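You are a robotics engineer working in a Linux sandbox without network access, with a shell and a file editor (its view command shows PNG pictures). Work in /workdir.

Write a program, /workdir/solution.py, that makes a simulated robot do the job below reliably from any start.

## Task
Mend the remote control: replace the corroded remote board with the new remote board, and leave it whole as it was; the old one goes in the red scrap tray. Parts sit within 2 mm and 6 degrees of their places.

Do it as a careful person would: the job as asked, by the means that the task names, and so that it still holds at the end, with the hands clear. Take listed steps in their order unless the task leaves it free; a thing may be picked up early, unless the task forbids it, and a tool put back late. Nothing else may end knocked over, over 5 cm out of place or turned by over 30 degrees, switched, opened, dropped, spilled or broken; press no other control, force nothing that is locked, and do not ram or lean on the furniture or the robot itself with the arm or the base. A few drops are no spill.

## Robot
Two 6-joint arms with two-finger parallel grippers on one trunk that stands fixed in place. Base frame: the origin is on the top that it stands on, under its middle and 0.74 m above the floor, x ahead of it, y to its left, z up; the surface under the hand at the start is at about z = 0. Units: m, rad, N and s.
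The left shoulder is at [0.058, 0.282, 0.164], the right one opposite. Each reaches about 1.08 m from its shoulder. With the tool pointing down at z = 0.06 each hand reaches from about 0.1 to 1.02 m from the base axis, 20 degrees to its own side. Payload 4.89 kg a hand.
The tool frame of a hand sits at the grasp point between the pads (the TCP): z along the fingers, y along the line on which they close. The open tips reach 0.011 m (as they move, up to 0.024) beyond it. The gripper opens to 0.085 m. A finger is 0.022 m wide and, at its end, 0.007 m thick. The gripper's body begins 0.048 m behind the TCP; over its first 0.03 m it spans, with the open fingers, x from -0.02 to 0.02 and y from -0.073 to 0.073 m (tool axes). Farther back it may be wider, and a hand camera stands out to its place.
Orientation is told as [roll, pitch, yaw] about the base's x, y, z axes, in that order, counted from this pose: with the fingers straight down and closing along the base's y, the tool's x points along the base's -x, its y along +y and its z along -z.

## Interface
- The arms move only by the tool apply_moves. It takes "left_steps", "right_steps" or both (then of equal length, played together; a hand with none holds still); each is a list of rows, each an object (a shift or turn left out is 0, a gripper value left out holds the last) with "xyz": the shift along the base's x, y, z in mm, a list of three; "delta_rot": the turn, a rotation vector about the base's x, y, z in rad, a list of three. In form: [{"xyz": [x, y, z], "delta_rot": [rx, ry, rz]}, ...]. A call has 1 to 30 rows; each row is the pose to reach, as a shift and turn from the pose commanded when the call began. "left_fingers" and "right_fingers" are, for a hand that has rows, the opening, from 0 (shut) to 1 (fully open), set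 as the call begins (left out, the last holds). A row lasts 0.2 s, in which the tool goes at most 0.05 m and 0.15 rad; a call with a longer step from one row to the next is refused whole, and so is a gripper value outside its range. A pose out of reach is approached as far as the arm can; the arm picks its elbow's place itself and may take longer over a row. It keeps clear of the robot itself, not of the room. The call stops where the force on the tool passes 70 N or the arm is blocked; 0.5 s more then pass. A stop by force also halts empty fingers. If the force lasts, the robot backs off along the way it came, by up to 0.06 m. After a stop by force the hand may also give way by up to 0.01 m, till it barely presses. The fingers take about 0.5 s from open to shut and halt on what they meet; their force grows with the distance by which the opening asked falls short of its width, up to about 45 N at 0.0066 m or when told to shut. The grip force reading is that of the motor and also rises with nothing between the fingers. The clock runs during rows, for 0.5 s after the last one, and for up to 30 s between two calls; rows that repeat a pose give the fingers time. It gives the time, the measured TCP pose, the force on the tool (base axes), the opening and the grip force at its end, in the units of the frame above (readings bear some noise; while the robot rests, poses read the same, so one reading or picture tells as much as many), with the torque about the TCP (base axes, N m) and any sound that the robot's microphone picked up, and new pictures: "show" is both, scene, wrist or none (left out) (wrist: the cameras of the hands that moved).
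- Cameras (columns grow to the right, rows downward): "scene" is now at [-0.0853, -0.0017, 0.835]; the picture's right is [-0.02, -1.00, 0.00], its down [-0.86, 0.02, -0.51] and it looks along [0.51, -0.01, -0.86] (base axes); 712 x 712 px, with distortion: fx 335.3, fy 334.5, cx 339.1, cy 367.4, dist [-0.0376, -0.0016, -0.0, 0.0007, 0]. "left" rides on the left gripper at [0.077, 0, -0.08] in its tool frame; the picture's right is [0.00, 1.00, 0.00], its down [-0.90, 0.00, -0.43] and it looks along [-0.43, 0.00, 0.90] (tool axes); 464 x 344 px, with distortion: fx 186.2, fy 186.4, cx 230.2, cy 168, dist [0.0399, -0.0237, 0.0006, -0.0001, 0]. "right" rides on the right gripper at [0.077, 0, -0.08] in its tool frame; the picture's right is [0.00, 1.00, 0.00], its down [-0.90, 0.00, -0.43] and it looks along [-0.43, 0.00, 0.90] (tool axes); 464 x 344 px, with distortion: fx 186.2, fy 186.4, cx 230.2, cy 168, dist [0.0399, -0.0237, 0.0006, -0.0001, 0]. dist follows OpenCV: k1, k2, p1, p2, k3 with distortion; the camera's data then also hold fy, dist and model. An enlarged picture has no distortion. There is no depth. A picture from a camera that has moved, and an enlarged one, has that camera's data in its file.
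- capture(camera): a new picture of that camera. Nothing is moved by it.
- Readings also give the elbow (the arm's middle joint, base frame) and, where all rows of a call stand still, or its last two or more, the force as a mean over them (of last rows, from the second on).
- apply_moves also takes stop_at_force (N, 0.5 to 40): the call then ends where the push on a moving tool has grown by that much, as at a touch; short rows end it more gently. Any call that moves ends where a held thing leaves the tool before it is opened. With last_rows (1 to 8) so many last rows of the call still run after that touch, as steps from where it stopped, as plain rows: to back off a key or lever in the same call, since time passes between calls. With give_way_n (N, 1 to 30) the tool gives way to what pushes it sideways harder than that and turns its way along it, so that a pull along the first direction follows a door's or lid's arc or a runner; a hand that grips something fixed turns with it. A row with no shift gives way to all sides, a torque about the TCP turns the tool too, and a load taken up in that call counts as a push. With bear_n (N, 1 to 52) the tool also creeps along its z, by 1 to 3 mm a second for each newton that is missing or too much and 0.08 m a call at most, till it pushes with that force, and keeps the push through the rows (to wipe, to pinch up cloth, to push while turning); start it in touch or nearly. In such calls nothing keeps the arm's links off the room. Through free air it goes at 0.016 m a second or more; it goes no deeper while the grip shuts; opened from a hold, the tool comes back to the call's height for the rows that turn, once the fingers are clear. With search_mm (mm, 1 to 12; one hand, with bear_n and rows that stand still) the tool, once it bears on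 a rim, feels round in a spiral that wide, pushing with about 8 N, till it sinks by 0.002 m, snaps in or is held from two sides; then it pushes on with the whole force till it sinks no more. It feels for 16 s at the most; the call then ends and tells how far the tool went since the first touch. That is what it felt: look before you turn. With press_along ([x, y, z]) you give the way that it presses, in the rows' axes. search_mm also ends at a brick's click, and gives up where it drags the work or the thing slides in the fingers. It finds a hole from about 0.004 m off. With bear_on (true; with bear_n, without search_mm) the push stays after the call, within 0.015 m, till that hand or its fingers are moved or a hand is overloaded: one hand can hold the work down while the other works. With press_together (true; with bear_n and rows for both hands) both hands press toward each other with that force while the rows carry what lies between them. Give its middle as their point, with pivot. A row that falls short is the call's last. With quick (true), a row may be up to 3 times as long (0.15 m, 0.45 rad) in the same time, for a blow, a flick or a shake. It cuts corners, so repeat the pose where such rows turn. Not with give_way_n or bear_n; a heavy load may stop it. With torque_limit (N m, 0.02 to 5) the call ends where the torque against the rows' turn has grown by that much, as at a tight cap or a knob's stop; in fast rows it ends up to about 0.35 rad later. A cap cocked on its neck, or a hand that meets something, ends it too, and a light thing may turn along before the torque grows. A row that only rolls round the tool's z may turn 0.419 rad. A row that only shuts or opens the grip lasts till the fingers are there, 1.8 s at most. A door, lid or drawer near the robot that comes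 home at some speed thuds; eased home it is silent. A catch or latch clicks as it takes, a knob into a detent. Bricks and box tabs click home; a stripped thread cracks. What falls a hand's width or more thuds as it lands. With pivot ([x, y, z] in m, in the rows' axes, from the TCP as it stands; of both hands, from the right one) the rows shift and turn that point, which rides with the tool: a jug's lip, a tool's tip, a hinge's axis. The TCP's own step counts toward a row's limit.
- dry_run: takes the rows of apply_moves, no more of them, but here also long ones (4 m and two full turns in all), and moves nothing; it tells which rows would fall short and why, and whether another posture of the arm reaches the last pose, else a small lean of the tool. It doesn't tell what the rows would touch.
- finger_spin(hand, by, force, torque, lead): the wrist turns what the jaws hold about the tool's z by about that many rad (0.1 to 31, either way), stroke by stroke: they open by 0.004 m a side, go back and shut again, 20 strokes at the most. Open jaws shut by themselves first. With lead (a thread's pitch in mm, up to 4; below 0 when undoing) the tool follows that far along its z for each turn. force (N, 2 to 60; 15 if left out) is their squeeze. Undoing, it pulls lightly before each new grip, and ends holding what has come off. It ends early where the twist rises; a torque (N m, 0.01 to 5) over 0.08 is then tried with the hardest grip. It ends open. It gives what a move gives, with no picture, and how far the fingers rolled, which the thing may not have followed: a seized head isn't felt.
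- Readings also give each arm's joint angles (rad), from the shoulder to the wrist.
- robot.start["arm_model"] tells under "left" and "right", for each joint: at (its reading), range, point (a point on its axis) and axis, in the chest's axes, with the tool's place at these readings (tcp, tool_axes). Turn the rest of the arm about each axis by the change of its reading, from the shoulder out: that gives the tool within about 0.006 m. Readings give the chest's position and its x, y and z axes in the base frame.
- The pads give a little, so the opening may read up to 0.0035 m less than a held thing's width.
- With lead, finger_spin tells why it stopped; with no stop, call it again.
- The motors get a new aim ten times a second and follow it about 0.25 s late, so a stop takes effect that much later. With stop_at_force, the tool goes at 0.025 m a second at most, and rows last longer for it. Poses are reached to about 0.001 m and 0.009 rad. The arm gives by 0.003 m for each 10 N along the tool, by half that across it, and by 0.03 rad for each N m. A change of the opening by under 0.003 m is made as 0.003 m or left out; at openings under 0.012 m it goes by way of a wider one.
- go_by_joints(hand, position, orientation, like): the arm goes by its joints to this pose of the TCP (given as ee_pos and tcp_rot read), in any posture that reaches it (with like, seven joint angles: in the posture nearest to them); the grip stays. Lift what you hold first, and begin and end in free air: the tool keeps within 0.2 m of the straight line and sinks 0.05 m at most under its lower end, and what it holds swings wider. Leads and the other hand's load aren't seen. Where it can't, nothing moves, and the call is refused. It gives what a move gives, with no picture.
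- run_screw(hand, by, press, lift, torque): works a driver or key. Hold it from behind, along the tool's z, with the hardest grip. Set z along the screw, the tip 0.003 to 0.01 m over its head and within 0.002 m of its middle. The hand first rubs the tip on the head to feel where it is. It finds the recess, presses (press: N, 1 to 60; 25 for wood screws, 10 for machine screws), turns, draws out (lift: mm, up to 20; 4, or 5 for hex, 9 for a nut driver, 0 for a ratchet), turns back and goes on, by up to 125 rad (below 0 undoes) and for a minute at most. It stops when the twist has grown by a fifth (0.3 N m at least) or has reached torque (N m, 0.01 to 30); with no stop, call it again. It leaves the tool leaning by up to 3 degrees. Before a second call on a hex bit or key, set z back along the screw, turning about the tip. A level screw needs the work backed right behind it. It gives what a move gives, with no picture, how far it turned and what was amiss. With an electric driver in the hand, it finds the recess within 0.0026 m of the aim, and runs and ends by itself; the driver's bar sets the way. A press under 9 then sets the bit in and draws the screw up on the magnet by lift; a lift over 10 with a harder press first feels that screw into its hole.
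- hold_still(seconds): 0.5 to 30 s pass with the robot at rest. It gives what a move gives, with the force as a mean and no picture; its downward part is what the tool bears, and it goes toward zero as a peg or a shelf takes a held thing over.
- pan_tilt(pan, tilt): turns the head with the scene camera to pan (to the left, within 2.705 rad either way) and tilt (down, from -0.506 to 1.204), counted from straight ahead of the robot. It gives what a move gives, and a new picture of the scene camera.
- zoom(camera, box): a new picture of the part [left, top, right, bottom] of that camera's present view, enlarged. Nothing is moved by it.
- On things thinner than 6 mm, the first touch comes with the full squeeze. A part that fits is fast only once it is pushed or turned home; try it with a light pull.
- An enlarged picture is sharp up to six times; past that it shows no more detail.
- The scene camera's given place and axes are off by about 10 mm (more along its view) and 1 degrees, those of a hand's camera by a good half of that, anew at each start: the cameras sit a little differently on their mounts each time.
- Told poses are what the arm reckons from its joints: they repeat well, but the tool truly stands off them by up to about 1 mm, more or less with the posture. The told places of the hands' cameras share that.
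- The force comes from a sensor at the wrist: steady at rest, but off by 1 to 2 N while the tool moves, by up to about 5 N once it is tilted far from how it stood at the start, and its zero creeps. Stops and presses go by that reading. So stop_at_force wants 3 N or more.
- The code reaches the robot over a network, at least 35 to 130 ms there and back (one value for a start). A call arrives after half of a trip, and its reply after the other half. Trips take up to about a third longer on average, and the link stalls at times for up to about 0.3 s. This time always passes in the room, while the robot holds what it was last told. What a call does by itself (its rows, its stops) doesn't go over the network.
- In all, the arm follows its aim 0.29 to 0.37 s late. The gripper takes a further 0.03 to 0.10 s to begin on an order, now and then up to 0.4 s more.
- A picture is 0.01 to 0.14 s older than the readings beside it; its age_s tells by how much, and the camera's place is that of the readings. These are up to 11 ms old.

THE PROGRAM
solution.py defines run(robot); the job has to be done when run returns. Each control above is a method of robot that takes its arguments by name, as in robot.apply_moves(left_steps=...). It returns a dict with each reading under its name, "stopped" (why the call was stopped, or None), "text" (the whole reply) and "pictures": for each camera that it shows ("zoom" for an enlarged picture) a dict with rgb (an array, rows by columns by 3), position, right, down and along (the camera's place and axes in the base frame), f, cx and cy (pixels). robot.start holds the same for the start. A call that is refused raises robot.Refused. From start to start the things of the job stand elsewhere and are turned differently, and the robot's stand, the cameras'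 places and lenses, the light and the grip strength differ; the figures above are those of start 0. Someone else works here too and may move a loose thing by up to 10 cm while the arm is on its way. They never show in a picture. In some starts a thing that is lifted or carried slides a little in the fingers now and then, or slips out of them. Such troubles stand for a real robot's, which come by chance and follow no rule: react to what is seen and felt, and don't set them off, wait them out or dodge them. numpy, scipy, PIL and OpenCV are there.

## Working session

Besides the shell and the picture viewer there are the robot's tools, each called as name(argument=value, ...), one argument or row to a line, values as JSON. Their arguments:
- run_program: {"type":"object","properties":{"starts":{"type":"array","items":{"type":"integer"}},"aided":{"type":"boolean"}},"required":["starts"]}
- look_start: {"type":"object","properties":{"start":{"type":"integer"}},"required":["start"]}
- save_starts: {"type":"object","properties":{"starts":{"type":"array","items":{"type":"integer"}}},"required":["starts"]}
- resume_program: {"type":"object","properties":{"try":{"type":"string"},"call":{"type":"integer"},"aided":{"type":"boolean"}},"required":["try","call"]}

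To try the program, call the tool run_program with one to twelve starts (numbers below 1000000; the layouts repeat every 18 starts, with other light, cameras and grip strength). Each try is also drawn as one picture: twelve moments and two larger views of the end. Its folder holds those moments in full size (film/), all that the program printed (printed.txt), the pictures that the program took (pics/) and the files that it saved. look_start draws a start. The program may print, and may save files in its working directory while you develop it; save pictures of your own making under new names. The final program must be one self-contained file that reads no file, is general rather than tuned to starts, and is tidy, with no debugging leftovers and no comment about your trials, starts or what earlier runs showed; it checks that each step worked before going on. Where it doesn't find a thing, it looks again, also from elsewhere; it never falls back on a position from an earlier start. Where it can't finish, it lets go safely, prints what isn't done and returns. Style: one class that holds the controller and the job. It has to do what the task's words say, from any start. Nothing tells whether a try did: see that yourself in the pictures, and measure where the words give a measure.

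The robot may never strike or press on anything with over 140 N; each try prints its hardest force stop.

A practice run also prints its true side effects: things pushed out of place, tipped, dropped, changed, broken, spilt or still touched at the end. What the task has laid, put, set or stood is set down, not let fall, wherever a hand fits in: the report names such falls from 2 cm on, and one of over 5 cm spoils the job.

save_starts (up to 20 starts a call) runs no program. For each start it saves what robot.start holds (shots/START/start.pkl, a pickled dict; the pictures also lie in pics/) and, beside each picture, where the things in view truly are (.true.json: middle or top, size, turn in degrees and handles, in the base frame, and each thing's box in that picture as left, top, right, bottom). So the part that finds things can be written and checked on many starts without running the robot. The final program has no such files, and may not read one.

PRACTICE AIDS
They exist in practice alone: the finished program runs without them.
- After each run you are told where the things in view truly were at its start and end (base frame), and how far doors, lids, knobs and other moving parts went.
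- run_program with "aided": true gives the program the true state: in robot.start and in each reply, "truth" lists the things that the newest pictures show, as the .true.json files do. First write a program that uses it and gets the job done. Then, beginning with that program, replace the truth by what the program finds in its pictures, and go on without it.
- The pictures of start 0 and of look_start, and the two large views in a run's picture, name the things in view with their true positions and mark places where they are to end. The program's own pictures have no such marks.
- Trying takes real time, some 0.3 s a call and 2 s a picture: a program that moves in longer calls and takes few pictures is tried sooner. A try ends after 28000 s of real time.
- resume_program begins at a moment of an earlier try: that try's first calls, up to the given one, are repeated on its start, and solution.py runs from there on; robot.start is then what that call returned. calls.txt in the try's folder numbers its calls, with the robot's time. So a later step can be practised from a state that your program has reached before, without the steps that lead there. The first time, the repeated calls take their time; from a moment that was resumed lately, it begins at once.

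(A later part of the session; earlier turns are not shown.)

```bash
cd /workdir; sed -n 420,800p dev/main.py
```

```text
    def set_down(self, place):
        self.carry(self.raised(place, 24 * MM))
        self.lower(place)

    def lower(self, place):
        self.look()
        self.approach(self.hand, self.tool_for(self.raised(place, 6 * MM)))
        self.feel(self.tool_for(self.raised(place, -3 * MM)))
        self.let_go()

    def put_down(self):
        """Lower the load on to whatever lies under it, and leave it there."""
        self.feel(self.raised(self.tool(self.hand), -0.08), speed=0.012)
        self.let_go()

    def let_go(self):
        if self.held:
            self.places[self.held], self.held = self.held_pose(), None
        self.set_fingers(self.hand, self.grip.width + FINGER_ROOM)
        self.rise()

    def gripping(self):
        if self.reply[f"{self.hand}_grip_force"] < 3:
            self.stay(self.hand)
        return self.reply[f"{self.hand}_grip_force"] >= 3

    def tips_on(self, hold):
        """Where the fingertips are, in the frame of a part that is held so."""
        return self.apply(inv(hold), (0, 0, self.tip_reach(self.opening(self.hand))))

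    def check_grip(self):
        if not self.gripping():
            name, self.held = self.held, None
            self.places[name] = self.on_floor(self.held_pose())
            raise InterruptedError(f"the {name} slipped out of the fingers")

    def free_spot(self, name):
        """A place for the held part. The best rest is spared for the keypad, which needs one most."""
        spared = None if name == "keypad" else self.ranked_spots("keypad", None)[0][1]
        return self.first_in_reach([place for place, _ in self.ranked_spots(name, spared)[:40]])

    def ranked_spots(self, name, spared):
        """Places for a part, each with its rest if it has one; roomy ones near the remote come first."""
        board, body = self.places["job board"], self.places["body"]
        height = 0 if name == "face plate" else SIZE["rest"][2]
        spots = [(self.places[key] @ self.pose((x * MM, 0, height)), key) for key in self.places
                 if self.kind(key) == "rest" and key != spared for x in (0, -8, 8, -14, 14, -20)]
        spots += [(board @ self.pose((x, y, 0)), None)
                  for x in np.arange(-0.22, 0.221, 0.02) for y in np.arange(-0.09, 0.091, 0.015)]
        outline = self.grid(*SIZE[name][:2])
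        needed = np.vstack([outline, self.grid(0.06, SIZE[name][1] + 0.03)])

        def cost(spot):
            place, rest = spot
            room = min(self.distance_to(other, self.apply(place, needed)).min() - 12 * MM * (other == spared)
                       for other in set(self.places) - {"job board", name, rest})
            margin = -self.distance_to("job board", self.apply(place, outline)).max()
            tight = max(0, 12 * MM - room) + max(0, 6 * MM - margin)
            shift = norm((place - self.places[rest])[:2, 3]) if rest else 0.14
            return 100 * tight + 5 * shift + norm((place - body)[:2, 3])

        return sorted(spots, key=cost)

    def first_in_reach(self, places):
        """The first of some places to which the arm can bring the held part."""
        reached = (place for place in places if self.in_reach(self.tool_for(self.raised(place, -3 * MM))))
        return next(reached, places[0])

    def in_reach(self, tool):
        shift, turn = self.way(self.aims[self.hand], tool)
        rows = [{"xyz": (shift / MM).tolist(), "delta_rot": turn.tolist()}]
        return "fall short" not in self.robot.dry_run(**{f"{self.hand}_steps": rows})["text"]

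    def touch_face_plate(self, remote, doubt=9 * MM):
        """Rest the fingertips on the plate's margins, and tell their height."""
        opening = SIZE["keypad"][1]
        top = self.tool_at(self.raised(remote, SEAT["face plate"] + SIZE["face plate"][2]), opening)
        self.travel(self.raised(top, doubt + 7 * MM), opening=opening)
        self.approach(self.hand, self.raised(top, doubt))
        if not self.feel(self.raised(top, -doubt - 6 * MM)):
            raise InterruptedError("the fingers did not meet the face plate")
        return self.tool(self.hand)[2, 3] - self.tip_reach(self.opening(self.hand))

    # ------------------------------------------------------------------ moving

    def side(self):
        return 1 if self.hand == "left" else -1

    def tool(self, hand):
        turn = Rotation.from_euler("xyz", self.reply[f"{hand}_tcp_rot"]).as_rotvec()
        return self.pose(self.reply[f"{hand}_ee_pos"], turn) @ FINGERS_DOWN

    def opening(self, hand):
        return self.reply[f"{hand}_gripper_width"]

    def held_pose(self):
        return self.tool(self.hand) @ self.in_hand

    def lift_since(self, start):
        return self.tool(self.hand)[2, 3] - start[2, 3]

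    @staticmethod
    def tip_reach(opening):
        """How far the fingertips stand out past the TCP; they swing on links as they close."""
        return np.sqrt(0.057 ** 2 - (opening / 2 - 0.006) ** 2) - 0.033

    def tool_at(self, place, opening):
        """The tool pose that has the fingertips at a place, closing along its y."""
        return place @ self.pose((0, 0, self.tip_reach(opening))) @ FINGERS_DOWN

    def tool_for(self, place):
        """The tool pose that brings the held part to a place."""
        return place @ inv(self.in_hand)

    def command(self, hand, goal, speed, settle=1, **options):
        """Send a hand straight to a pose; tells why it stopped, if it did.

        Rows count from the pose last commanded, which no reading tells, so it is kept track of here.
        """
        start = self.aims[hand]
        shift, turn = self.way(start, goal)
        count = int(max(norm(shift), 0.3 * norm(turn)) / (0.2 * speed)) + 1
        done = np.r_[np.arange(count + 1) / count, np.ones(settle)]
        for first in range(0, len(done) - 1, 30):
            options[f"{hand}_steps"] = [
                {"xyz": (shift * part / MM).tolist(), "delta_rot": (turn * part).tolist()}
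                for part in done[first + 1:first + 31] - done[first]]
            self.reply = self.robot.apply_moves(**options)
            self.sounds += [word.strip(",.;") for line in self.reply["text"].splitlines()
                            if line.startswith("heard") for word in line.split()[1:]]
            if self.reply["stopped"]:
                break
        stop, tool = self.reply["stopped"] or "", self.tool(hand)
        error = self.vector(inv(goal) @ tool)
        if "row's line" in stop and norm(shift) > MM:
            part = (tool - start)[:3, 3] @ shift / (shift @ shift)
            self.aims[hand] = self.pose(start[:3, 3] + part * shift, part * turn)
            self.aims[hand][:3, :3] = self.aims[hand][:3, :3] @ start[:3, :3]
        elif stop or norm(error[:3]) > 1.5 * MM:
            self.aims[hand] = tool
        else:
            self.aims[hand] = self.nudged(goal, error * (0.3 if norm(shift) > 0.02 else 0))
        return stop

    def met_on_way(self, hand, goal, speed, **options):
        """Move, watching over the load; tells whether the hand was stopped by something in its way."""
        for _ in range(4):
            stop = self.command(hand, goal, speed, **options)
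            if self.held and hand == self.hand:
                self.check_grip()
            if "left the tool" not in stop:
                break
        return bool(stop)

    def move(self, hand, goal, speed=0.18, **options):
        if self.met_on_way(hand, goal, speed, **options):
            raise InterruptedError(self.reply["stopped"])

    def stay(self, hand, rows=1, **options):
        self.command(hand, self.aims[hand], 1, rows - 1, **options)

    @staticmethod
    def fingers(hand, opening):
        return {f"{hand}_fingers": min(opening / FULL_OPENING, 1)}

    def set_fingers(self, hand, opening):
        for _ in range(3):
            self.stay(hand, 4, **self.fingers(hand, opening))
            if not self.reply["stopped"]:
                break
        return self.opening(hand)

    def feel(self, goal, speed=0.004):
        """Creep toward a pose; tells whether something was touched on the way."""
        return self.met_on_way(self.hand, goal, speed, stop_at_force=4)

    def approach(self, hand, goal):
        """Go slowly to a pose close to things, then ease out what the joints' dead band leaves."""
        unloaded = np.array(self.reply[f"{hand}_force"])
        self.move(hand, goal, 0.015, stop_at_force=7)
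        for _ in range(4):
            if norm(self.reply[f"{hand}_force"] - unloaded) > 4:
                raise InterruptedError("the hand met something on its way")
            error = (self.tool(hand) - goal)[:3, 3]
            if np.abs(error).max() < 0.45 * MM:
                return
            self.aims[hand] = self.pose(0.5 * error * min(1, 3 * MM / norm(error))) @ self.aims[hand]
            self.move(hand, goal)
        if norm(error) > 3 * MM:
            raise InterruptedError("the hand cannot reach there")

    def lowest_point(self, tool):
        points = [self.apply(tool, (0, 0, self.tip_reach(0)))]
        if self.held:
            points += list(self.apply(tool @ self.in_hand, self.corners(self.held)))
        return min(point[2] for point in points)

    def clear(self, tool):
        """The tool pose, raised if need be till the fingers and their load pass over everything."""
        height = self.floor + (CARRY_HEIGHT if self.held else LOOK_HEIGHT) - 3 * MM
        return self.raised(tool, max(0, height - self.lowest_point(tool)))

    def rise(self):
        for _ in range(3):
            aim = self.aims[self.hand]
            if self.clear(aim)[2, 3] - self.tool(self.hand)[2, 3] < 2 * MM:
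                break
            self.met_on_way(self.hand, self.clear(aim), 0.04)

    def travel(self, goal, opening=FULL_OPENING):
        """Go to a pose over the top of everything; with a load slowly, the more so if it hangs low."""
        self.rise()
        above = self.clear(goal)
        if self.held:
            self.move(self.hand, above, 0.04 if self.tips_on(self.in_hand)[2] > self.grip.tips + 3 * MM else 0.1)
        else:
            self.move(self.hand, above, **self.fingers(self.hand, opening))
        if above[2, 3] > goal[2, 3] + MM:
            self.move(self.hand, goal, 0.025, stop_at_force=7)

    def carry(self, place):
        self.travel(self.tool_for(place))

    def park(self, hand):
        """Take a hand up and out to its own side, clear of the work and of the head's view."""
        goal = self.pose((0.5, 0.42 if hand == "left" else -0.45, 0.34)) @ FINGERS_DOWN
        aim = self.aims[hand]
        if aim[2, 3] < 0.32:
            self.move(hand, self.raised(aim, min(0.34 - aim[2, 3], 0.15)))
        self.move(hand, goal)

    # ------------------------------------------------------------------ looking

    def calibrate(self):
        """Work out how the camera sits on the hand from views of the new board, then feel the height."""
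        self.mount, self.calibrated = np.eye(4), False
        self.locate("new board")
        board, sights = self.level(self.places["new board"]), []
        for x, y, z, turn in ((30, 0, 45, 0), (20, 45, 65, 0.5), (-5, 35, 45, 1.5), (30, -50, 50, 0)):
            place = board @ self.pose(np.array([x, y * self.side(), z]) * MM, (0, 0, turn * self.side()))
            self.travel(self.tool_at(place, FULL_OPENING))
            view = self.look()
            if not self.track("new board", view):
                raise InterruptedError("the new board is no longer where it was")
            sights.append((view, self.match(self.shapes["new board"], self.places["new board"], view, 2)))

        def mount(x):
            along_tool = inv(view.told)[:3, :3] @ view.tool[:3, :3]
            return self.pose(along_tool @ (x[0], x[1], 0), x[2:5])

        def misfit(x):
            return np.concatenate([
                self.misfit(found, self.nudged(board, x[5:]), seen, seen.told @ mount(x))
                for seen, found in sights])

        best = least_squares(misfit, np.zeros(11), loss="soft_l1", f_scale=0.3, x_scale=0.001)
        if np.percentile(np.abs(best.fun), 80) > 0.6:
            raise InterruptedError("the views of the new board disagree")
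        self.mount, self.calibrated = mount(best.x), True
        self.places["new board"] = self.nudged(board, best.x[5:])
        self.measure_height()

    def measure_height(self):
        self.locate("remote", LOOSE)
        seen = self.places["remote"][2, 3]
        top = self.touch_face_plate(self.level(self.places["remote"]), doubt=26 * MM)
        self.rise()
        self.floor = top - SEAT["face plate"] - SIZE["face plate"][2]
        view = self.look()
        view.pose = self.raised(view.pose, self.floor - seen)
        self.mount = inv(view.told) @ view.pose
        for name in ("remote", "new board"):
            self.places[name] = self.raised(self.places[name], self.floor - seen)
        if not self.refine("remote", view, LOOSE):
            raise InterruptedError("the remote is no longer where it was")

    def centre_camera(self):
        """The held face plate lies midway between the fingers, which tells the camera's sideways error."""
        view = self.look()
        if view.shows_hold:
            error = view.tool[:3, 1] * self.in_hand[1, 3]
            self.mount = inv(view.told) @ self.pose(-error) @ view.pose
            self.in_hand[1, 3] = 0

    def look(self):
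        """A picture from the working hand; a held part's pose in the hand is measured anew in it."""
        self.stay(self.hand, show="wrist")
        view = self.view_of(self.reply["pictures"][self.hand], self.mount)
        view.tool, opening = self.tool(self.hand), self.opening(self.hand)
        half, tip = opening / 2, self.tip_reach(opening)
        for side in (np.array([1, 1, 1]), np.array([1, -1, 1])):
            view.boxes += [(view.tool, side * low, side * high) for low, high in (
                ((-0.012, half - 0.001, tip - 0.04), (0.012, half + 0.009, tip + 0.001)),
                ((-0.014, half, tip - 0.06), (0.014, half + 0.027, tip - 0.024)),
                ((-0.02, 0.7 * half, -0.075), (0.02, 0.073, tip - 0.04)))]
        view.boxes.append((view.tool, (-0.038, -0.04, -0.075), (0.02, 0.04, -0.048)))
        if self.held:
            view.shows_hold = self.measure_hold(view)
            corner = SIZE[self.held] * (0.5, 0.5, 1) + (MM, MM, 0)
            view.boxes.append((self.held_pose(), corner * (-1, -1, 0), corner))
        return view

    def measure_hold(self, view):
        """Measure the held part's pose in the hand; tells whether its edges stood out well enough."""
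        self.check_grip()
        shape, guess = self.shapes[self.held], self.held_pose()
        shapes, found = [shape], []
        if self.held == "keypad":
            # It is squashed evenly, and the fingers have either its sheet or its outer keys.
            shapes = [SimpleNamespace(**{**vars(shape), "points": shape.points * (1, squash, 1)})
                      for squash in self.opening(self.hand) / np.array([GRIP["keypad"].width, BY_KEYS.width])]
        for shape in shapes:
            hits = self.find(shape, guess, view, (0.025, 0.002), [0], LOOSE)
            found += hits + self.find_leaning(shape, hits, view, (0.025, 0.002), [0])
        for place, quality in sorted(found, key=lambda hit: 10 * norm((hit[0] - guess)[:3, 3]) - hit[1]):
            hold = inv(view.tool) @ place
            _, aside, up = self.tips_on(hold)
            between_fingers = abs(aside) < 4 * MM and up < max(shape.points[..., 2].max(), 4 * MM)
            if quality > 0.55 and between_fingers and abs(hold[1, 2]) < 0.2:
                self.in_hand = hold
                return True
        return False

    def locate(self, name, freedom=None):
        """Find a thing with the hand's camera; if it has gone, search for it first. Gives the view."""
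        for attempt in range(5):
            place = self.raised(self.on_floor(self.places[name]), 0.02 * (attempt + (not self.calibrated)))
            if self.held:
                beside = (SIZE[self.kind(name)][1] / 2 + 0.042) * (-1) ** attempt
                self.carry(place @ self.pose((0, beside, CARRY_HEIGHT)))
            else:
                self.travel(self.tool_at(place @ self.pose((0.02, 0, LOOK_HEIGHT)), FULL_OPENING))
            view = self.look()
            if self.track(name, view, freedom):
                return view
            if not self.search(name, view, self.places[name]) and attempt >= bool(self.held):
                self.search_from_above(name)
        raise RuntimeError(f"cannot find the {name}")

    def heading(self):
        return self.pose(turn=(0, 0, -self.side() * 1.2))

    def search_from_above(self, name):
        """Search the whole work zone, with the better camera first. Gives the view."""
        sources = [self.head_overviews, self.hand_overviews]
        for overviews in sources[::-1] if self.calibrated else sources:
            for view in overviews():
                if self.search(name, view):
                    return view
        raise RuntimeError(f"cannot find the {name}")

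    def hand_overviews(self):
        for y in (0.0, 0.2, -0.2):
            self.travel(self.pose((0.3, y, 0.32)) @ FINGERS_DOWN)
            yield self.look()

    def head_overviews(self):
        """Enlarged pictures of the work zone, with the head turned a little further for each."""
        x0, x1, y0, y1 = WORK_ZONE
        self.park(self.hand)
        for pan in (0.0, 0.25, -0.25):
            self.reply = self.robot.pan_tilt(pan=pan, tilt=1.1)
            whole = self.view_of(self.reply["pictures"]["scene"])
            pixels = self.project(whole, np.array([(x, y, 0) for x in (x0, x1) for y in (y0, y1)]))
            box = np.clip(np.r_[pixels.min(0), pixels.max(0)], 0, min(whole.image.shape[:2]))
            yield self.view_of(self.robot.zoom(camera="scene", box=box.astype(int).tolist())["pictures"]["zoom"])

    def heights(self, name):
        """The heights at which a thing may lie."""
        levels = (0, SIZE["rest"][2], SEAT["new board"], SIZE["body"][2]) if name in GRIP else (0,)
        return [self.floor + level for level in levels]

    def search(self, name, view, near=None):
        """Look for a thing in any position, around a place or in the whole work zone."""
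        x0, x1, y0, y1 = WORK_ZONE
        middle, span = ((x0 + x1) / 2, (y0 + y1) / 2), ((x1 - x0) / 2, (y1 - y0) / 2)
        if near is not None:
            middle, span = near[:2, 3], (0.13, 0.13)
        kind = self.kind(name)
        cell = 5 * MM if kind == "job board" else 2 * MM
        half = np.pi if kind == "remote" else np.pi / 2
```

```bash
cd /workdir; sed -n 800,1135p dev/main.py
```

```text
        half = np.pi if kind == "remote" else np.pi / 2
        turns = np.arange(-half, half, 4 * cell / SIZE[kind][0]) + self.yaw(self.places.get(name, np.eye(4)))
        heights = self.heights(name) if near is not None else [np.mean(self.heights(name))]
        found = [hit for z in heights
                 for hit in self.find(self.shapes[kind], self.pose((*middle, z)), view, span, turns, LOOSE, cell, 6)]
        return self.accept(name, found + self.find_fallen(name, found, view), 0.55)

    def track(self, name, view, freedom=None):
        """Find a thing within a few centimetres of where it is thought to be."""
        if freedom is None:
            freedom = LOOSE if name in GRIP else STANDING
        guess, found = self.level(self.places[name]), []
        own = [] if freedom is STANDING else [guess[2, 3]]
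        for z in own + self.heights(name):
            guess[2, 3] = z
            found += self.find(self.shapes[self.kind(name)], guess, view, (0.03, 0.03),
                               np.arange(-3, 4) * 0.025, freedom)
            if max(quality for _, quality in found) > 0.8:
                break
        return self.accept(name, found + self.find_fallen(name, found, view), 0.6)

    def find_fallen(self, name, found, view):
        """More fits of a loose part, which may have come to lean on something."""
        if name not in GRIP:
            return []
        return self.find_leaning(self.shapes[name], found, view, (0.032, 0.012), [-0.04, 0, 0.04])

    def find_leaning(self, shape, found, view, span, turns):
        """Where no fit so far is good, more fits that begin from the best one, tipped this way and that."""
        guess, quality = max(found, key=lambda hit: hit[1])
        if quality > 0.8:
            return []
        tips = [(roll, 0) for roll in (0.2, -0.2, 0.5, -0.5)] + [(0, pitch) for pitch in (0.1, -0.1, 0.25, -0.25)]
        return [(place, quality - 0.04) for tip in tips for place, quality in self.find(
            shape, guess @ self.pose(turn=(*tip, 0)), view, span, turns, LEANING, count=2)]

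    def refine(self, name, view, freedom):
        """Measure a thing afresh that should not have moved; fails if it has."""
        known = self.places[name]
        found = self.find(self.shapes[name], known, view, (0.018, 0.004), [0], freedom)
        return bool(found) and norm((found[0][0] - known)[:3, 3]) < 3 * MM and self.accept(name, found, 0.45)

    def accept(self, name, found, needed):
        """Take the best fit as the thing's place, if it is good enough and is not the other board."""
        twin = self.places.get({"old board": "new board", "new board": "old board"}.get(name))
        if twin is not None:
            found = [(place, quality) for place, quality in found
                     if quality > 0.75 or norm((place - twin)[:2, 3]) > 25 * MM]
        place, quality = max(found, key=lambda hit: hit[1], default=(None, 0))
        if quality < needed:
            return False
        self.places[name] = place if name in ("remote", "body", "keypad") else self.facing(place, self.heading())
        return True

    # ------------------------------------------------------------------ fitting edges to pictures

    @staticmethod
    def view_of(picture, mount=np.eye(4)):
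        told = np.eye(4)
        axes = np.column_stack([picture["right"], picture["down"], picture["along"]])
        told[:3, :3], told[:3, 3] = Rotation.from_matrix(axes).as_matrix(), picture["position"]
        return SimpleNamespace(
            told=told, pose=told @ mount, boxes=[], dist=picture.get("dist", np.zeros(5)),
            focal=np.array([picture["f"], picture.get("fy", picture["f"])]),
            centre=np.array([picture["cx"], picture["cy"]]),
            image=cv2.GaussianBlur(picture["rgb"].astype(np.float32), (0, 0), 0.7))

    @staticmethod
    def project(view, points, camera=None):
        camera = view.pose if camera is None else camera
        local = (points - camera[:3, 3]) @ camera[:3, :3]
        x, y = (local[..., i] / np.maximum(local[..., 2], MM) for i in (0, 1))
        k1, k2, p1, p2, k3 = view.dist
        r2 = np.minimum(x * x + y * y, 3.0)
        gain = 1 + r2 * (k1 + r2 * (k2 + r2 * k3))
        bent = np.stack([x * gain + 2 * p1 * x * y + p2 * (r2 + 2 * x * x),
                         y * gain + 2 * p2 * x * y + p1 * (r2 + 2 * y * y)], -1)
        return bent * view.focal + view.centre

    @staticmethod
    def sample(image, pixels):
        return cv2.remap(image, pixels.astype(np.float32), None, cv2.INTER_LINEAR,
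                         borderMode=cv2.BORDER_REPLICATE)

    def visible(self, view, points, pixels):
        """Which points lie in the picture and behind neither the gripper nor its load."""
        seen = ((pixels > 3) & (pixels < np.array(view.image.shape[1::-1]) - 4)).all(-1)
        for frame, low, high in view.boxes:
            eye = self.apply(inv(frame), view.pose[:3, 3])
            ray = self.apply(inv(frame), points) - eye + 1e-9
            a, b = (low - eye) / ray, (high - eye) / ray
            enter, leave = np.minimum(a, b).max(-1), np.maximum(a, b).min(-1)
            seen &= (enter > leave) | (enter > 1) | (leave < 0)
        return seen

    def silhouette(self, shape, place, view):
        """Of the levels of each edge sample, the one that lies outermost as the camera sees it."""
        eye = self.apply(inv(place), view.pose[:3, 3])
        outward = np.cross(np.cross((0, 0, 1), shape.normals), shape.points[:, 0] - eye)
        outward *= np.sign((outward * shape.normals).sum(1))[:, None]
        level = np.einsum("nkj,nj->nk", shape.points, outward).argmax(1)
        return shape.points[np.arange(len(level)), level]

    def match(self, shape, place, view, reach):
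        """For each edge sample, the likeliest edge in the picture within so many pixels across it."""
        points = self.silhouette(shape, place, view)
        pixels, along, out = (self.project(view, self.apply(place, points + 1e-4 * step))
                              for step in (0, np.cross((0, 0, 1), shape.normals), shape.normals))
        along = (along - pixels) / (norm(along - pixels, axis=1, keepdims=True) + 1e-12)
        across = along[:, ::-1] * (1, -1)
        across *= np.sign((across * (out - pixels)).sum(1))[:, None]
        steps = np.arange(-reach - 1.5, reach + 1.6, 0.5)
        line = pixels[:, None] + across[:, None] * steps[:, None]
        colours = np.mean([self.sample(view.image, line + k * along[:, None]) for k in (-1, 0, 1)], 0)
        profile = np.einsum("nsj,nj->ns", colours, shape.cues)
        slope = profile[:, 4:] - profile[:, :-4]
        before, here, after, steps = slope[:, :-2], slope[:, 1:-1], slope[:, 2:], steps[3:-3]
        contrast = here / (colours[:, 3:-3].max(2) + 12)
        merit = np.minimum(contrast, 0.6) * np.exp(-0.5 * (steps / (0.8 * reach)) ** 2)
        merit *= (here >= before) & (here > after) & (contrast > 0.07)
        best = np.arange(len(points)), merit.argmax(1)
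        offset = steps[best[1]] + 0.25 * ((before - after) / np.minimum(before - 2 * here + after, -1e-6))[best]
        seen = self.visible(view, self.apply(place, points), pixels)
        hit = seen & (merit[best] > 0)
        close = np.abs(offset) < np.clip(((out - pixels) * across).sum(1) * 11, 1.5, 2.4)
        return SimpleNamespace(
            points=points[hit], across=across[hit], pixels=(pixels + across * offset[:, None])[hit],
            weights=np.minimum(contrast[best] / 0.25, 1)[hit], seen=seen, close=hit & close)

    def misfit(self, found, place, view, camera=None):
        pixels = self.project(view, self.apply(place, found.points), camera)
        return ((pixels - found.pixels) * found.across).sum(1)

    def fit(self, shape, guess, view, freedom):
        """Pull a model on to the picture's edges. Gives its pose and the share of edges that agree."""
        place = guess
        for reach in (6, 4, 3, 2, 2, 2):
            found = self.match(shape, place, view, reach)
            for _ in range(3):
                error = self.misfit(found, place, view)
                slopes = np.array([(self.misfit(found, self.nudged(place, step), view) - error) / 1e-5
                                   for step in np.eye(6) * 1e-5])
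                weighted = slopes * found.weights / (1 + (4 * error / reach) ** 2) ** 2
                strayed = self.vector(inv(guess) @ place)
                place = self.nudged(place, -np.linalg.solve(
                    weighted @ slopes.T + np.diag(freedom ** -2), weighted @ error + strayed / freedom ** 2))
        found = self.match(shape, place, view, 2.5)
        shares = [found.close[group].sum() / max(found.seen[group].sum(), 0.25 * group.sum()) for group in shape.groups]
        return place, 0.5 * (min(shares) + np.mean(shares))

    def find(self, shape, around, view, span, turns, freedom, cell=MM, count=3):
        """Slide and turn a model in the plane of a pose, and fit it where it agrees best."""
        height = shape.points[:, 0, 2].mean()
        margin = int(norm(shape.points[..., :2], axis=-1).max() / cell * 1.25) + 2
        nx, ny = (int(half / cell) for half in span)
        x, y = np.meshgrid(*(np.arange(-n - margin, n + margin + 1) * cell for n in (nx, ny)))
        plane = self.apply(around, np.dstack([x, y, np.full_like(x, height)]))
        pixels = self.project(view, plane)
        flat = cv2.GaussianBlur(self.sample(view.image, pixels), (0, 0), 0.8)
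        slopes = np.array(np.gradient(flat, axis=(1, 0))) / (flat.max(2, keepdims=True) + 12)
        slopes *= self.visible(view, plane, pixels)[..., None]
        fields = {}
        for cue in map(tuple, np.unique(shape.cues, axis=0)):
            slope = slopes @ np.float32(cue)
            fields[cue] = slope / np.sqrt((slope ** 2).sum(0) + 0.04 ** 2)
        eye = self.apply(inv(around), view.pose[:3, 3])
        some = np.linspace(0, len(shape.cues) - 1, min(len(shape.cues), 130)).astype(int)
        best = np.full((2 * ny + 1, 2 * nx + 1), -np.inf, np.float32)
        best_turn = np.zeros_like(best)
        for turn in turns:
            turned = self.pose(turn=(0, 0, turn))
            rays = self.apply(turned, self.silhouette(shape, around @ turned, view)[some]) - eye
            cells = (eye + rays * (height - eye[2]) / rays[:, 2:])[:, :2] / cell + margin
            cells = np.clip(np.round(cells).astype(int), 0, 2 * margin)
            normals = np.float32(self.apply(turned, shape.normals[some]))
            score = np.zeros_like(best)
            for (i, j), normal, cue in zip(cells, normals, shape.cues[some]):
                window = fields[tuple(cue)][:, j:j + 2 * ny + 1, i:i + 2 * nx + 1]
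                score += normal[0] * window[0] + normal[1] * window[1]
            best_turn[score > best] = turn
            best = np.maximum(best, score)
        peaks = np.argwhere(best >= cv2.dilate(best, np.ones((7, 7))))
        peaks = peaks[np.argsort(-best[tuple(peaks.T)])][:count]
        guesses = [around @ self.pose(((i - nx) * cell, (j - ny) * cell, 0), (0, 0, best_turn[j, i]))
                   for j, i in peaks]
        return sorted((self.fit(shape, guess, view, freedom) for guess in guesses), key=lambda hit: -hit[1])

    # ------------------------------------------------------------------ models of the things (mm)

    @staticmethod
    def contour(cue, size, levels, counts, radius=0.0, centre=(0, 0), outer=True):
        """Edge samples round a rounded rectangle, at levels given as (height, inset).

        counts tells how many lie on each end, on each side and on each corner.
        """
        half = np.array(size) / 2 - radius
        samples = []
        for quarter in range(4):
            angle = quarter * np.pi / 2
            normal = np.array([np.cos(angle), np.sin(angle)])
            out, along = normal * half, normal[::-1] * (-1, 1) * half
            count = counts[quarter % 2]
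            samples += [(out + along * ((2 * k + 1) / count - 1), normal) for k in range(count)]
            arc = [angle + (k + 0.5) / counts[2] * np.pi / 2 for k in range(counts[2])]
            samples += [(out + along, np.array([np.cos(a), np.sin(a)])) for a in arc]
        return [([(*(centre + point + normal * (radius - inset)), z) for z, inset in (levels * 4)[:4]],
                 (*normal, 0), CUES[cue], outer) for point, normal in samples]

    def build_shapes(self):
        contour = self.contour
        grid = [(14.5 * i, 12.5 * j) for i in range(-3, 4) for j in (-1, 0, 1)]

        def pattern(cue, size, z):
            return [s for centre in grid for s in contour(cue, size, [(z, 0)], (2, 2, 0), 0, centre, False)]

        def pin_holes(z):
            return [s for x in (-57.5, 57.5)
                    for s in contour("hole", (3.6, 3.6), [(z, 0)], (0, 0, 2), 1.8, (x, 0))]

        def keys(low, top):
            colours = {"red": grid[2], "green": grid[-3], "yellow": grid[-2], "blue": grid[-1]}
            return [s for cue, centre in colours.items() for s in contour(
                cue, (6.7, 6.4), [(top - 2, 0), (low, 0), (top, 2)], (2, 2, 0), 1.5, centre, False)]

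        def rim(z):
            return contour("pale", (142.8, 50), [(z + 11.9, 0), (z + 9, 0)], (12, 40, 3), 5.6)

        def board(name, pads):
            return contour(name, (130, 38), [(1.6, 0)], (12, 36, 0), 2) + pattern(pads, (8.15, 7.45), 1.7)

        shell = contour("black", (184.6, 50), [(13, 0), (1.2, 0), (0, 1.2)], (16, 55, 3), 6.3, (20, 0))
        cover = contour("black", (39.3, 50), [(22.5, 0), (25.6, 1.3), (27, 4.5), (1.2, 0)], (10, 8, 2), 6.3, (92.6, 0))
        wall = contour("hole", (176.2, 36), [(13, 0)], (12, 0, 0), 0, (20, 0))
        shell = [s for s in shell + wall if s[0][0][0] < 60]
        cover = [s for s in cover if s[0][0][0] > 82]
        shapes = {
            "job board": contour("blue", (600, 240), [(0, 0)], (20, 45, 0), 12),
            "scrap tray": contour("red", (170, 85), [(17.5, 0), (0, 2)], (14, 28, 3), 8),
            "rest": contour("black", (100, 20), [(7, 0), (8, 1), (1, 0)], (8, 24, 0), 1.5),
            "body": shell + cover,
            "remote": rim(13) + cover + keys(24.9, 30),
            "face plate": rim(0) + pattern("hole", (8.7, 8), 11.9),
            "keypad": contour("pale", (130, 38.1), [(2, 0), (0, 0)], (12, 36, 0), 1.5) + pin_holes(2) + keys(2, 10),
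            "old board": board("old board", "pad on brown"),
            "new board": board("new board", "pad on green")}
        for name, samples in shapes.items():
            points, normals, cues, outer = map(np.array, zip(*samples))
            ends = np.abs(normals[:, 0]) > 0.3
            groups = [group for group in (outer & ends, outer & ~ends, ~outer) if group.any()]
            shapes[name] = SimpleNamespace(points=points * MM, normals=normals, cues=cues, groups=groups)
        return shapes

    # ------------------------------------------------------------------ geometry

    @staticmethod
    def kind(name):
        return "rest" if name.startswith("rest") else name

    @staticmethod
    def pose(shift=(0, 0, 0), turn=(0, 0, 0)):
        matrix = np.eye(4)
        matrix[:3, :3], matrix[:3, 3] = Rotation.from_rotvec(turn).as_matrix(), shift
        return matrix

    @staticmethod
    def vector(place):
        return np.r_[place[:3, 3], Rotation.from_matrix(place[:3, :3]).as_rotvec()]

    @staticmethod
    def way(start, goal):
        """The shift and the turn from one pose to another, in the base's axes."""
        return (goal - start)[:3, 3], Rotation.from_matrix(goal[:3, :3] @ start[:3, :3].T).as_rotvec()

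    @staticmethod
    def apply(place, points):
        return np.asarray(points) @ place[:3, :3].T + place[:3, 3]

    def nudged(self, place, step):
        return place @ self.pose(step[:3], step[3:])

    def raised(self, place, height):
        return self.pose((0, 0, height)) @ place

    @staticmethod
    def yaw(place):
        return np.arctan2(place[1, 0], place[0, 0])

    def level(self, place):
        return self.pose(place[:3, 3], (0, 0, self.yaw(place)))

    def on_floor(self, place):
        return self.raised(self.level(place), self.floor - place[2, 3])

    def facing(self, place, other):
        """A symmetric thing's pose, turned half round if it then points more nearly like another."""
        return place if place[:3, 0] @ other[:3, 0] >= 0 else place @ self.pose(turn=(0, 0, np.pi))

    @staticmethod
    def corners(name):
        return np.array([SIZE[name] * (x, y, 0) for x in (-0.5, 0.5) for y in (-0.5, 0.5)])

    @staticmethod
    def grid(length, width):
        return np.array([(x * length, y * width, 0) for x in np.linspace(-0.5, 0.5, 15)
                         for y in np.linspace(-0.5, 0.5, 7)])

    def footprint(self, name):
        return self.apply(self.places[name], self.grid(*SIZE[name][:2]))

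    def relief(self, points, without):
        """The height of what is known to lie under each point, one thing left out."""
        top = self.floor - JOB_BOARD_THICKNESS * (self.distance_to("job board", points) > 4 * MM)
        for name in set(self.places) - {without, "job board"}:
            place, outside = self.places[name], self.distance_to(name, points)
            local = self.apply(inv(place), points)
            local[:, 2] = KEYS_HEIGHT if name == "keypad" else SIZE[self.kind(name)][2]
            if name == "scrap tray":
                local[outside < -6 * MM, 2] = TRAY_FLOOR
            if name == "body":
                front = local[:, 0] < SIZE["face plate"][0] / 2
                local[front, 2] = np.where(outside < -9.5 * MM, SEAT["new board"], SEAT["face plate"])[front]
            top = np.where(outside < 0, np.maximum(top, self.apply(place, local)[:, 2]), top)
        return top

    def distance_to(self, name, points):
        """How far points lie outside a thing's outline, seen from above; below 0 inside it."""
        middle = (BODY_MIDDLE if name in ("remote", "body") else 0, 0)
        local = self.apply(inv(self.level(self.places[name])), points)[:, :2] - middle
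        return (np.abs(local) - SIZE[self.kind(name)][:2] / 2).max(1)


def run(robot):
    RemoteMender(robot).mend()
```

```bash
cd /workdir; cat dev/dbg.py dev/mkjob.sh dev/dropjob.py dev/pl.py dev/lg.sh
```

```text
# ======================= debug wrapper =======================
np.set_printoptions(suppress=True, linewidth=200)
import builtins
LOG = open("log.txt", "w", buffering=1)


def print(*a):
    builtins.print(*a, file=LOG)
    if str(a[0]).startswith(("Trying", "Stopped", "The remote is", "The hands")):
        builtins.print(str(a[0])[:110])


TN = {"remote": "remote body", "body": "remote body", "face plate": "face plate", "keypad": "rubber keypad",
      "old board": "corroded remote board", "new board": "new remote board", "scrap tray": "scrap tray", "job board": "job board"}


class Spy:
    def __init__(self, robot):
        self._r = robot
        self.start = robot.start
        self.Refused = robot.Refused
        self.n = 0
        self.truth = {t["name"]: t for t in robot.start.get("truth", [])}
        self.tt = {k: 0 for k in self.truth}

    def __getattr__(self, name):
        f = getattr(self._r, name)

        def call(**kw):
            rep = f(**kw)
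            self.n += 1
            for t in rep.get("truth", None) or []:
                self.truth[t["name"]] = t
                self.tt[t["name"]] = self.n
            if kw.get("show"):
                self.last_shown, self.shown_n = rep, self.n
            extra = [l for l in rep["text"].split("\n") if l.startswith("heard") or l.startswith("stopped")]
            if name == "apply_moves":
                h = "left" if "left_steps" in kw else "right"
                opts = {k: (round(float(v), 3) if isinstance(v, float) else v) for k, v in kw.items() if "steps" not in k}
                print(f"  #{self.n} {rep['time_s']:.0f}s {h[0]} n{len(kw[h + '_steps'])} {rep[h + '_ee_pos']} {rep[h + '_tcp_rot']} F{rep[h + '_force']} w{rep[h + '_gripper_width']} g{rep[h + '_grip_force']} {opts or ''} {[e[:70] for e in extra] or ''}")
            else:
                print(f"  #{self.n} {name} {extra or ''}")
            return rep
        return call


class Dbg(RemoteMender):
    def err(self, name, place):
        t = self.robot.truth.get(TN.get(name, ""))
        v = self.vector(place)
        txt = f"{name} at {np.round(v[:3] * 1000, 1)} yaw {np.degrees(np.arctan2(place[1, 0], place[0, 0])):.1f} tilt {np.degrees(np.arccos(min(1, place[2, 2]))):.1f}"
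        if t and "centre" in t:
            c = self.apply(place, (BODY_MIDDLE if name in ("remote", "body") else 0, 0, 0))
            e = (c[:2] - t["centre"][:2]) * 1000
            dy = (np.degrees(np.arctan2(place[1, 0], place[0, 0])) - t["yaw"] + 45) % 90 - 45
            txt += f" | ERR xy {np.round(e, 1)} z {(c[2] - t['foot_top_z'][0]) * 1000:.1f} yaw {dy:.1f} (tilt {t['tilt']}, age {self.robot.n - self.robot.tt[t['name']]})"
        return txt

    def accept(self, name, found, needed):
        ok = super().accept(name, found, needed)
        if not needed:
            return ok
        qs = [round(float(q), 2) for _, q in found][:4]
        print(" ACCEPT" if ok else " REJECT", qs, self.err(name, self.places[name] if ok else max(found, key=lambda h: h[1])[0]) if found else name)
        return ok

    def measure_hold(self, view):
        name = self.held
        ok = super().measure_hold(view)
        print(" HOLD" if ok else " NOHOLD", np.round(self.vector(self.in_hand @ FINGERS_DOWN) * 1000, 1), self.err(name, self.held_pose()))
        return ok

    def look(self, *a, **k):
        import pickle, copy
        state = copy.deepcopy({k: getattr(self, k) for k in ("places", "held", "in_hand", "mount", "floor", "hand", "aims", "calibrated")})
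        try:
            return super().look(*a, **k)
        finally:
            rep = self.robot.last_shown
            pickle.dump((state, rep, dict(self.robot.truth)), open(f"look{self.robot.shown_n:03d}.pkl", "wb"))

    def persist(self, what, step):
        print("=====", what)
        super().persist(what, step)
        if what.startswith("calib"):
            print(" MOUNT", np.round(self.vector(self.mount) * 1000, 1), "floor", round(self.floor * 1000, 2))
            for n, p in self.places.items():
                print("   ", self.err(n, p))


def run(robot):
    Dbg(Spy(robot)).mend()
#!/bin/bash
cd /workdir; (cat dev/main.py dev/dbg.py; echo "SEED=$1; CHANCE=$2; PART=$3"; cat ${4:-dev/dropjob.py}) | sed 's/builtins.print(str(a\[0\])\[:110\])/builtins.print("[" + " ".join(str(a[0]).split(":")[-1].split()[-4:]) + "]", end=" ") if "slipped" not in str(a[0]) else 0/' > solution.py


class Dropper(Dbg):
    def move(self, hand, goal, speed=0.18, **options):
        start = self.aims[hand]
        shift, turn = self.way(start, goal)
        if (self.held and hand == self.hand and norm(shift[:2]) > 0.05 and self.left > 0
                and self.held in PART and self.dropped != self.held and self.rng.random() < CHANCE):
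            f = self.rng.random()
            mid = self.pose(start[:3, 3] + f * shift, f * turn)
            mid[:3, :3] = mid[:3, :3] @ start[:3, :3]
            super().move(hand, mid, speed)
            self.left -= 1
            self.dropped = self.held
            builtins.print(f"<{self.held} {f:.2f} #{self.robot.n}>", end=" ")
            print(f"DROP {self.held}")
            self.set_fingers(hand, self.grip.width + 0.006)
            self.check_grip()
        return super().move(hand, goal, speed, **options)


def run(robot):
    m = Dropper(Spy(robot))
    m.rng = np.random.default_rng(int(robot.start["pictures"]["scene"]["rgb"].sum()) % 100000 + SEED)
    m.left, m.dropped = 6, None
    m.mend()
s=open('/workdir/dev/main.py').read()
def rep(a,b,n=1):
    global s
    assert s.count(a)==n,(a,s.count(a))
    s=s.replace(a,b)
def between(a,b,new):
    global s
    assert s.count(a)==1,(a,s.count(a))
    i=s.index(a); j=s.index(b,i); s=s[:i]+new+s[j:]
def done():
    open('/workdir/dev/main.py','w').write(s)
    open('/workdir/solution.py','w').write(s+open('/workdir/dev/dbg.py').read())
    compile(s,'main','exec')
#!/bin/bash
# condensed log: lg.sh RUN START [width]
d=/workdir/runs/$(printf %03d $1)_start$2; f=$d/log.txt; [ -f $f ] || f=$d/printed.txt
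awk '/^  #/{n=$1; if ($0 ~ /heard|stopped/ && $0 !~ /stop_at_force.: 4/) print substr($0,1,230); next}{print n, $0}' $f | sed -e 's/ at \[[^]]*\] yaw [-0-9.]*//' -e 's/, age [0-9]*//' -e 's/  */ /g' -e 's/stopped in row//' -e 's/ (left hand): the force on the tool changed.*//' | cut -c1-${3:-170}
```

```bash
cd /workdir; cp dev/main.py dev/main_v4.py; cp dev/main.py solution.py; python3 -c "import ast;ast.parse(open('solution.py').read())"
```

```text
(no output)
```

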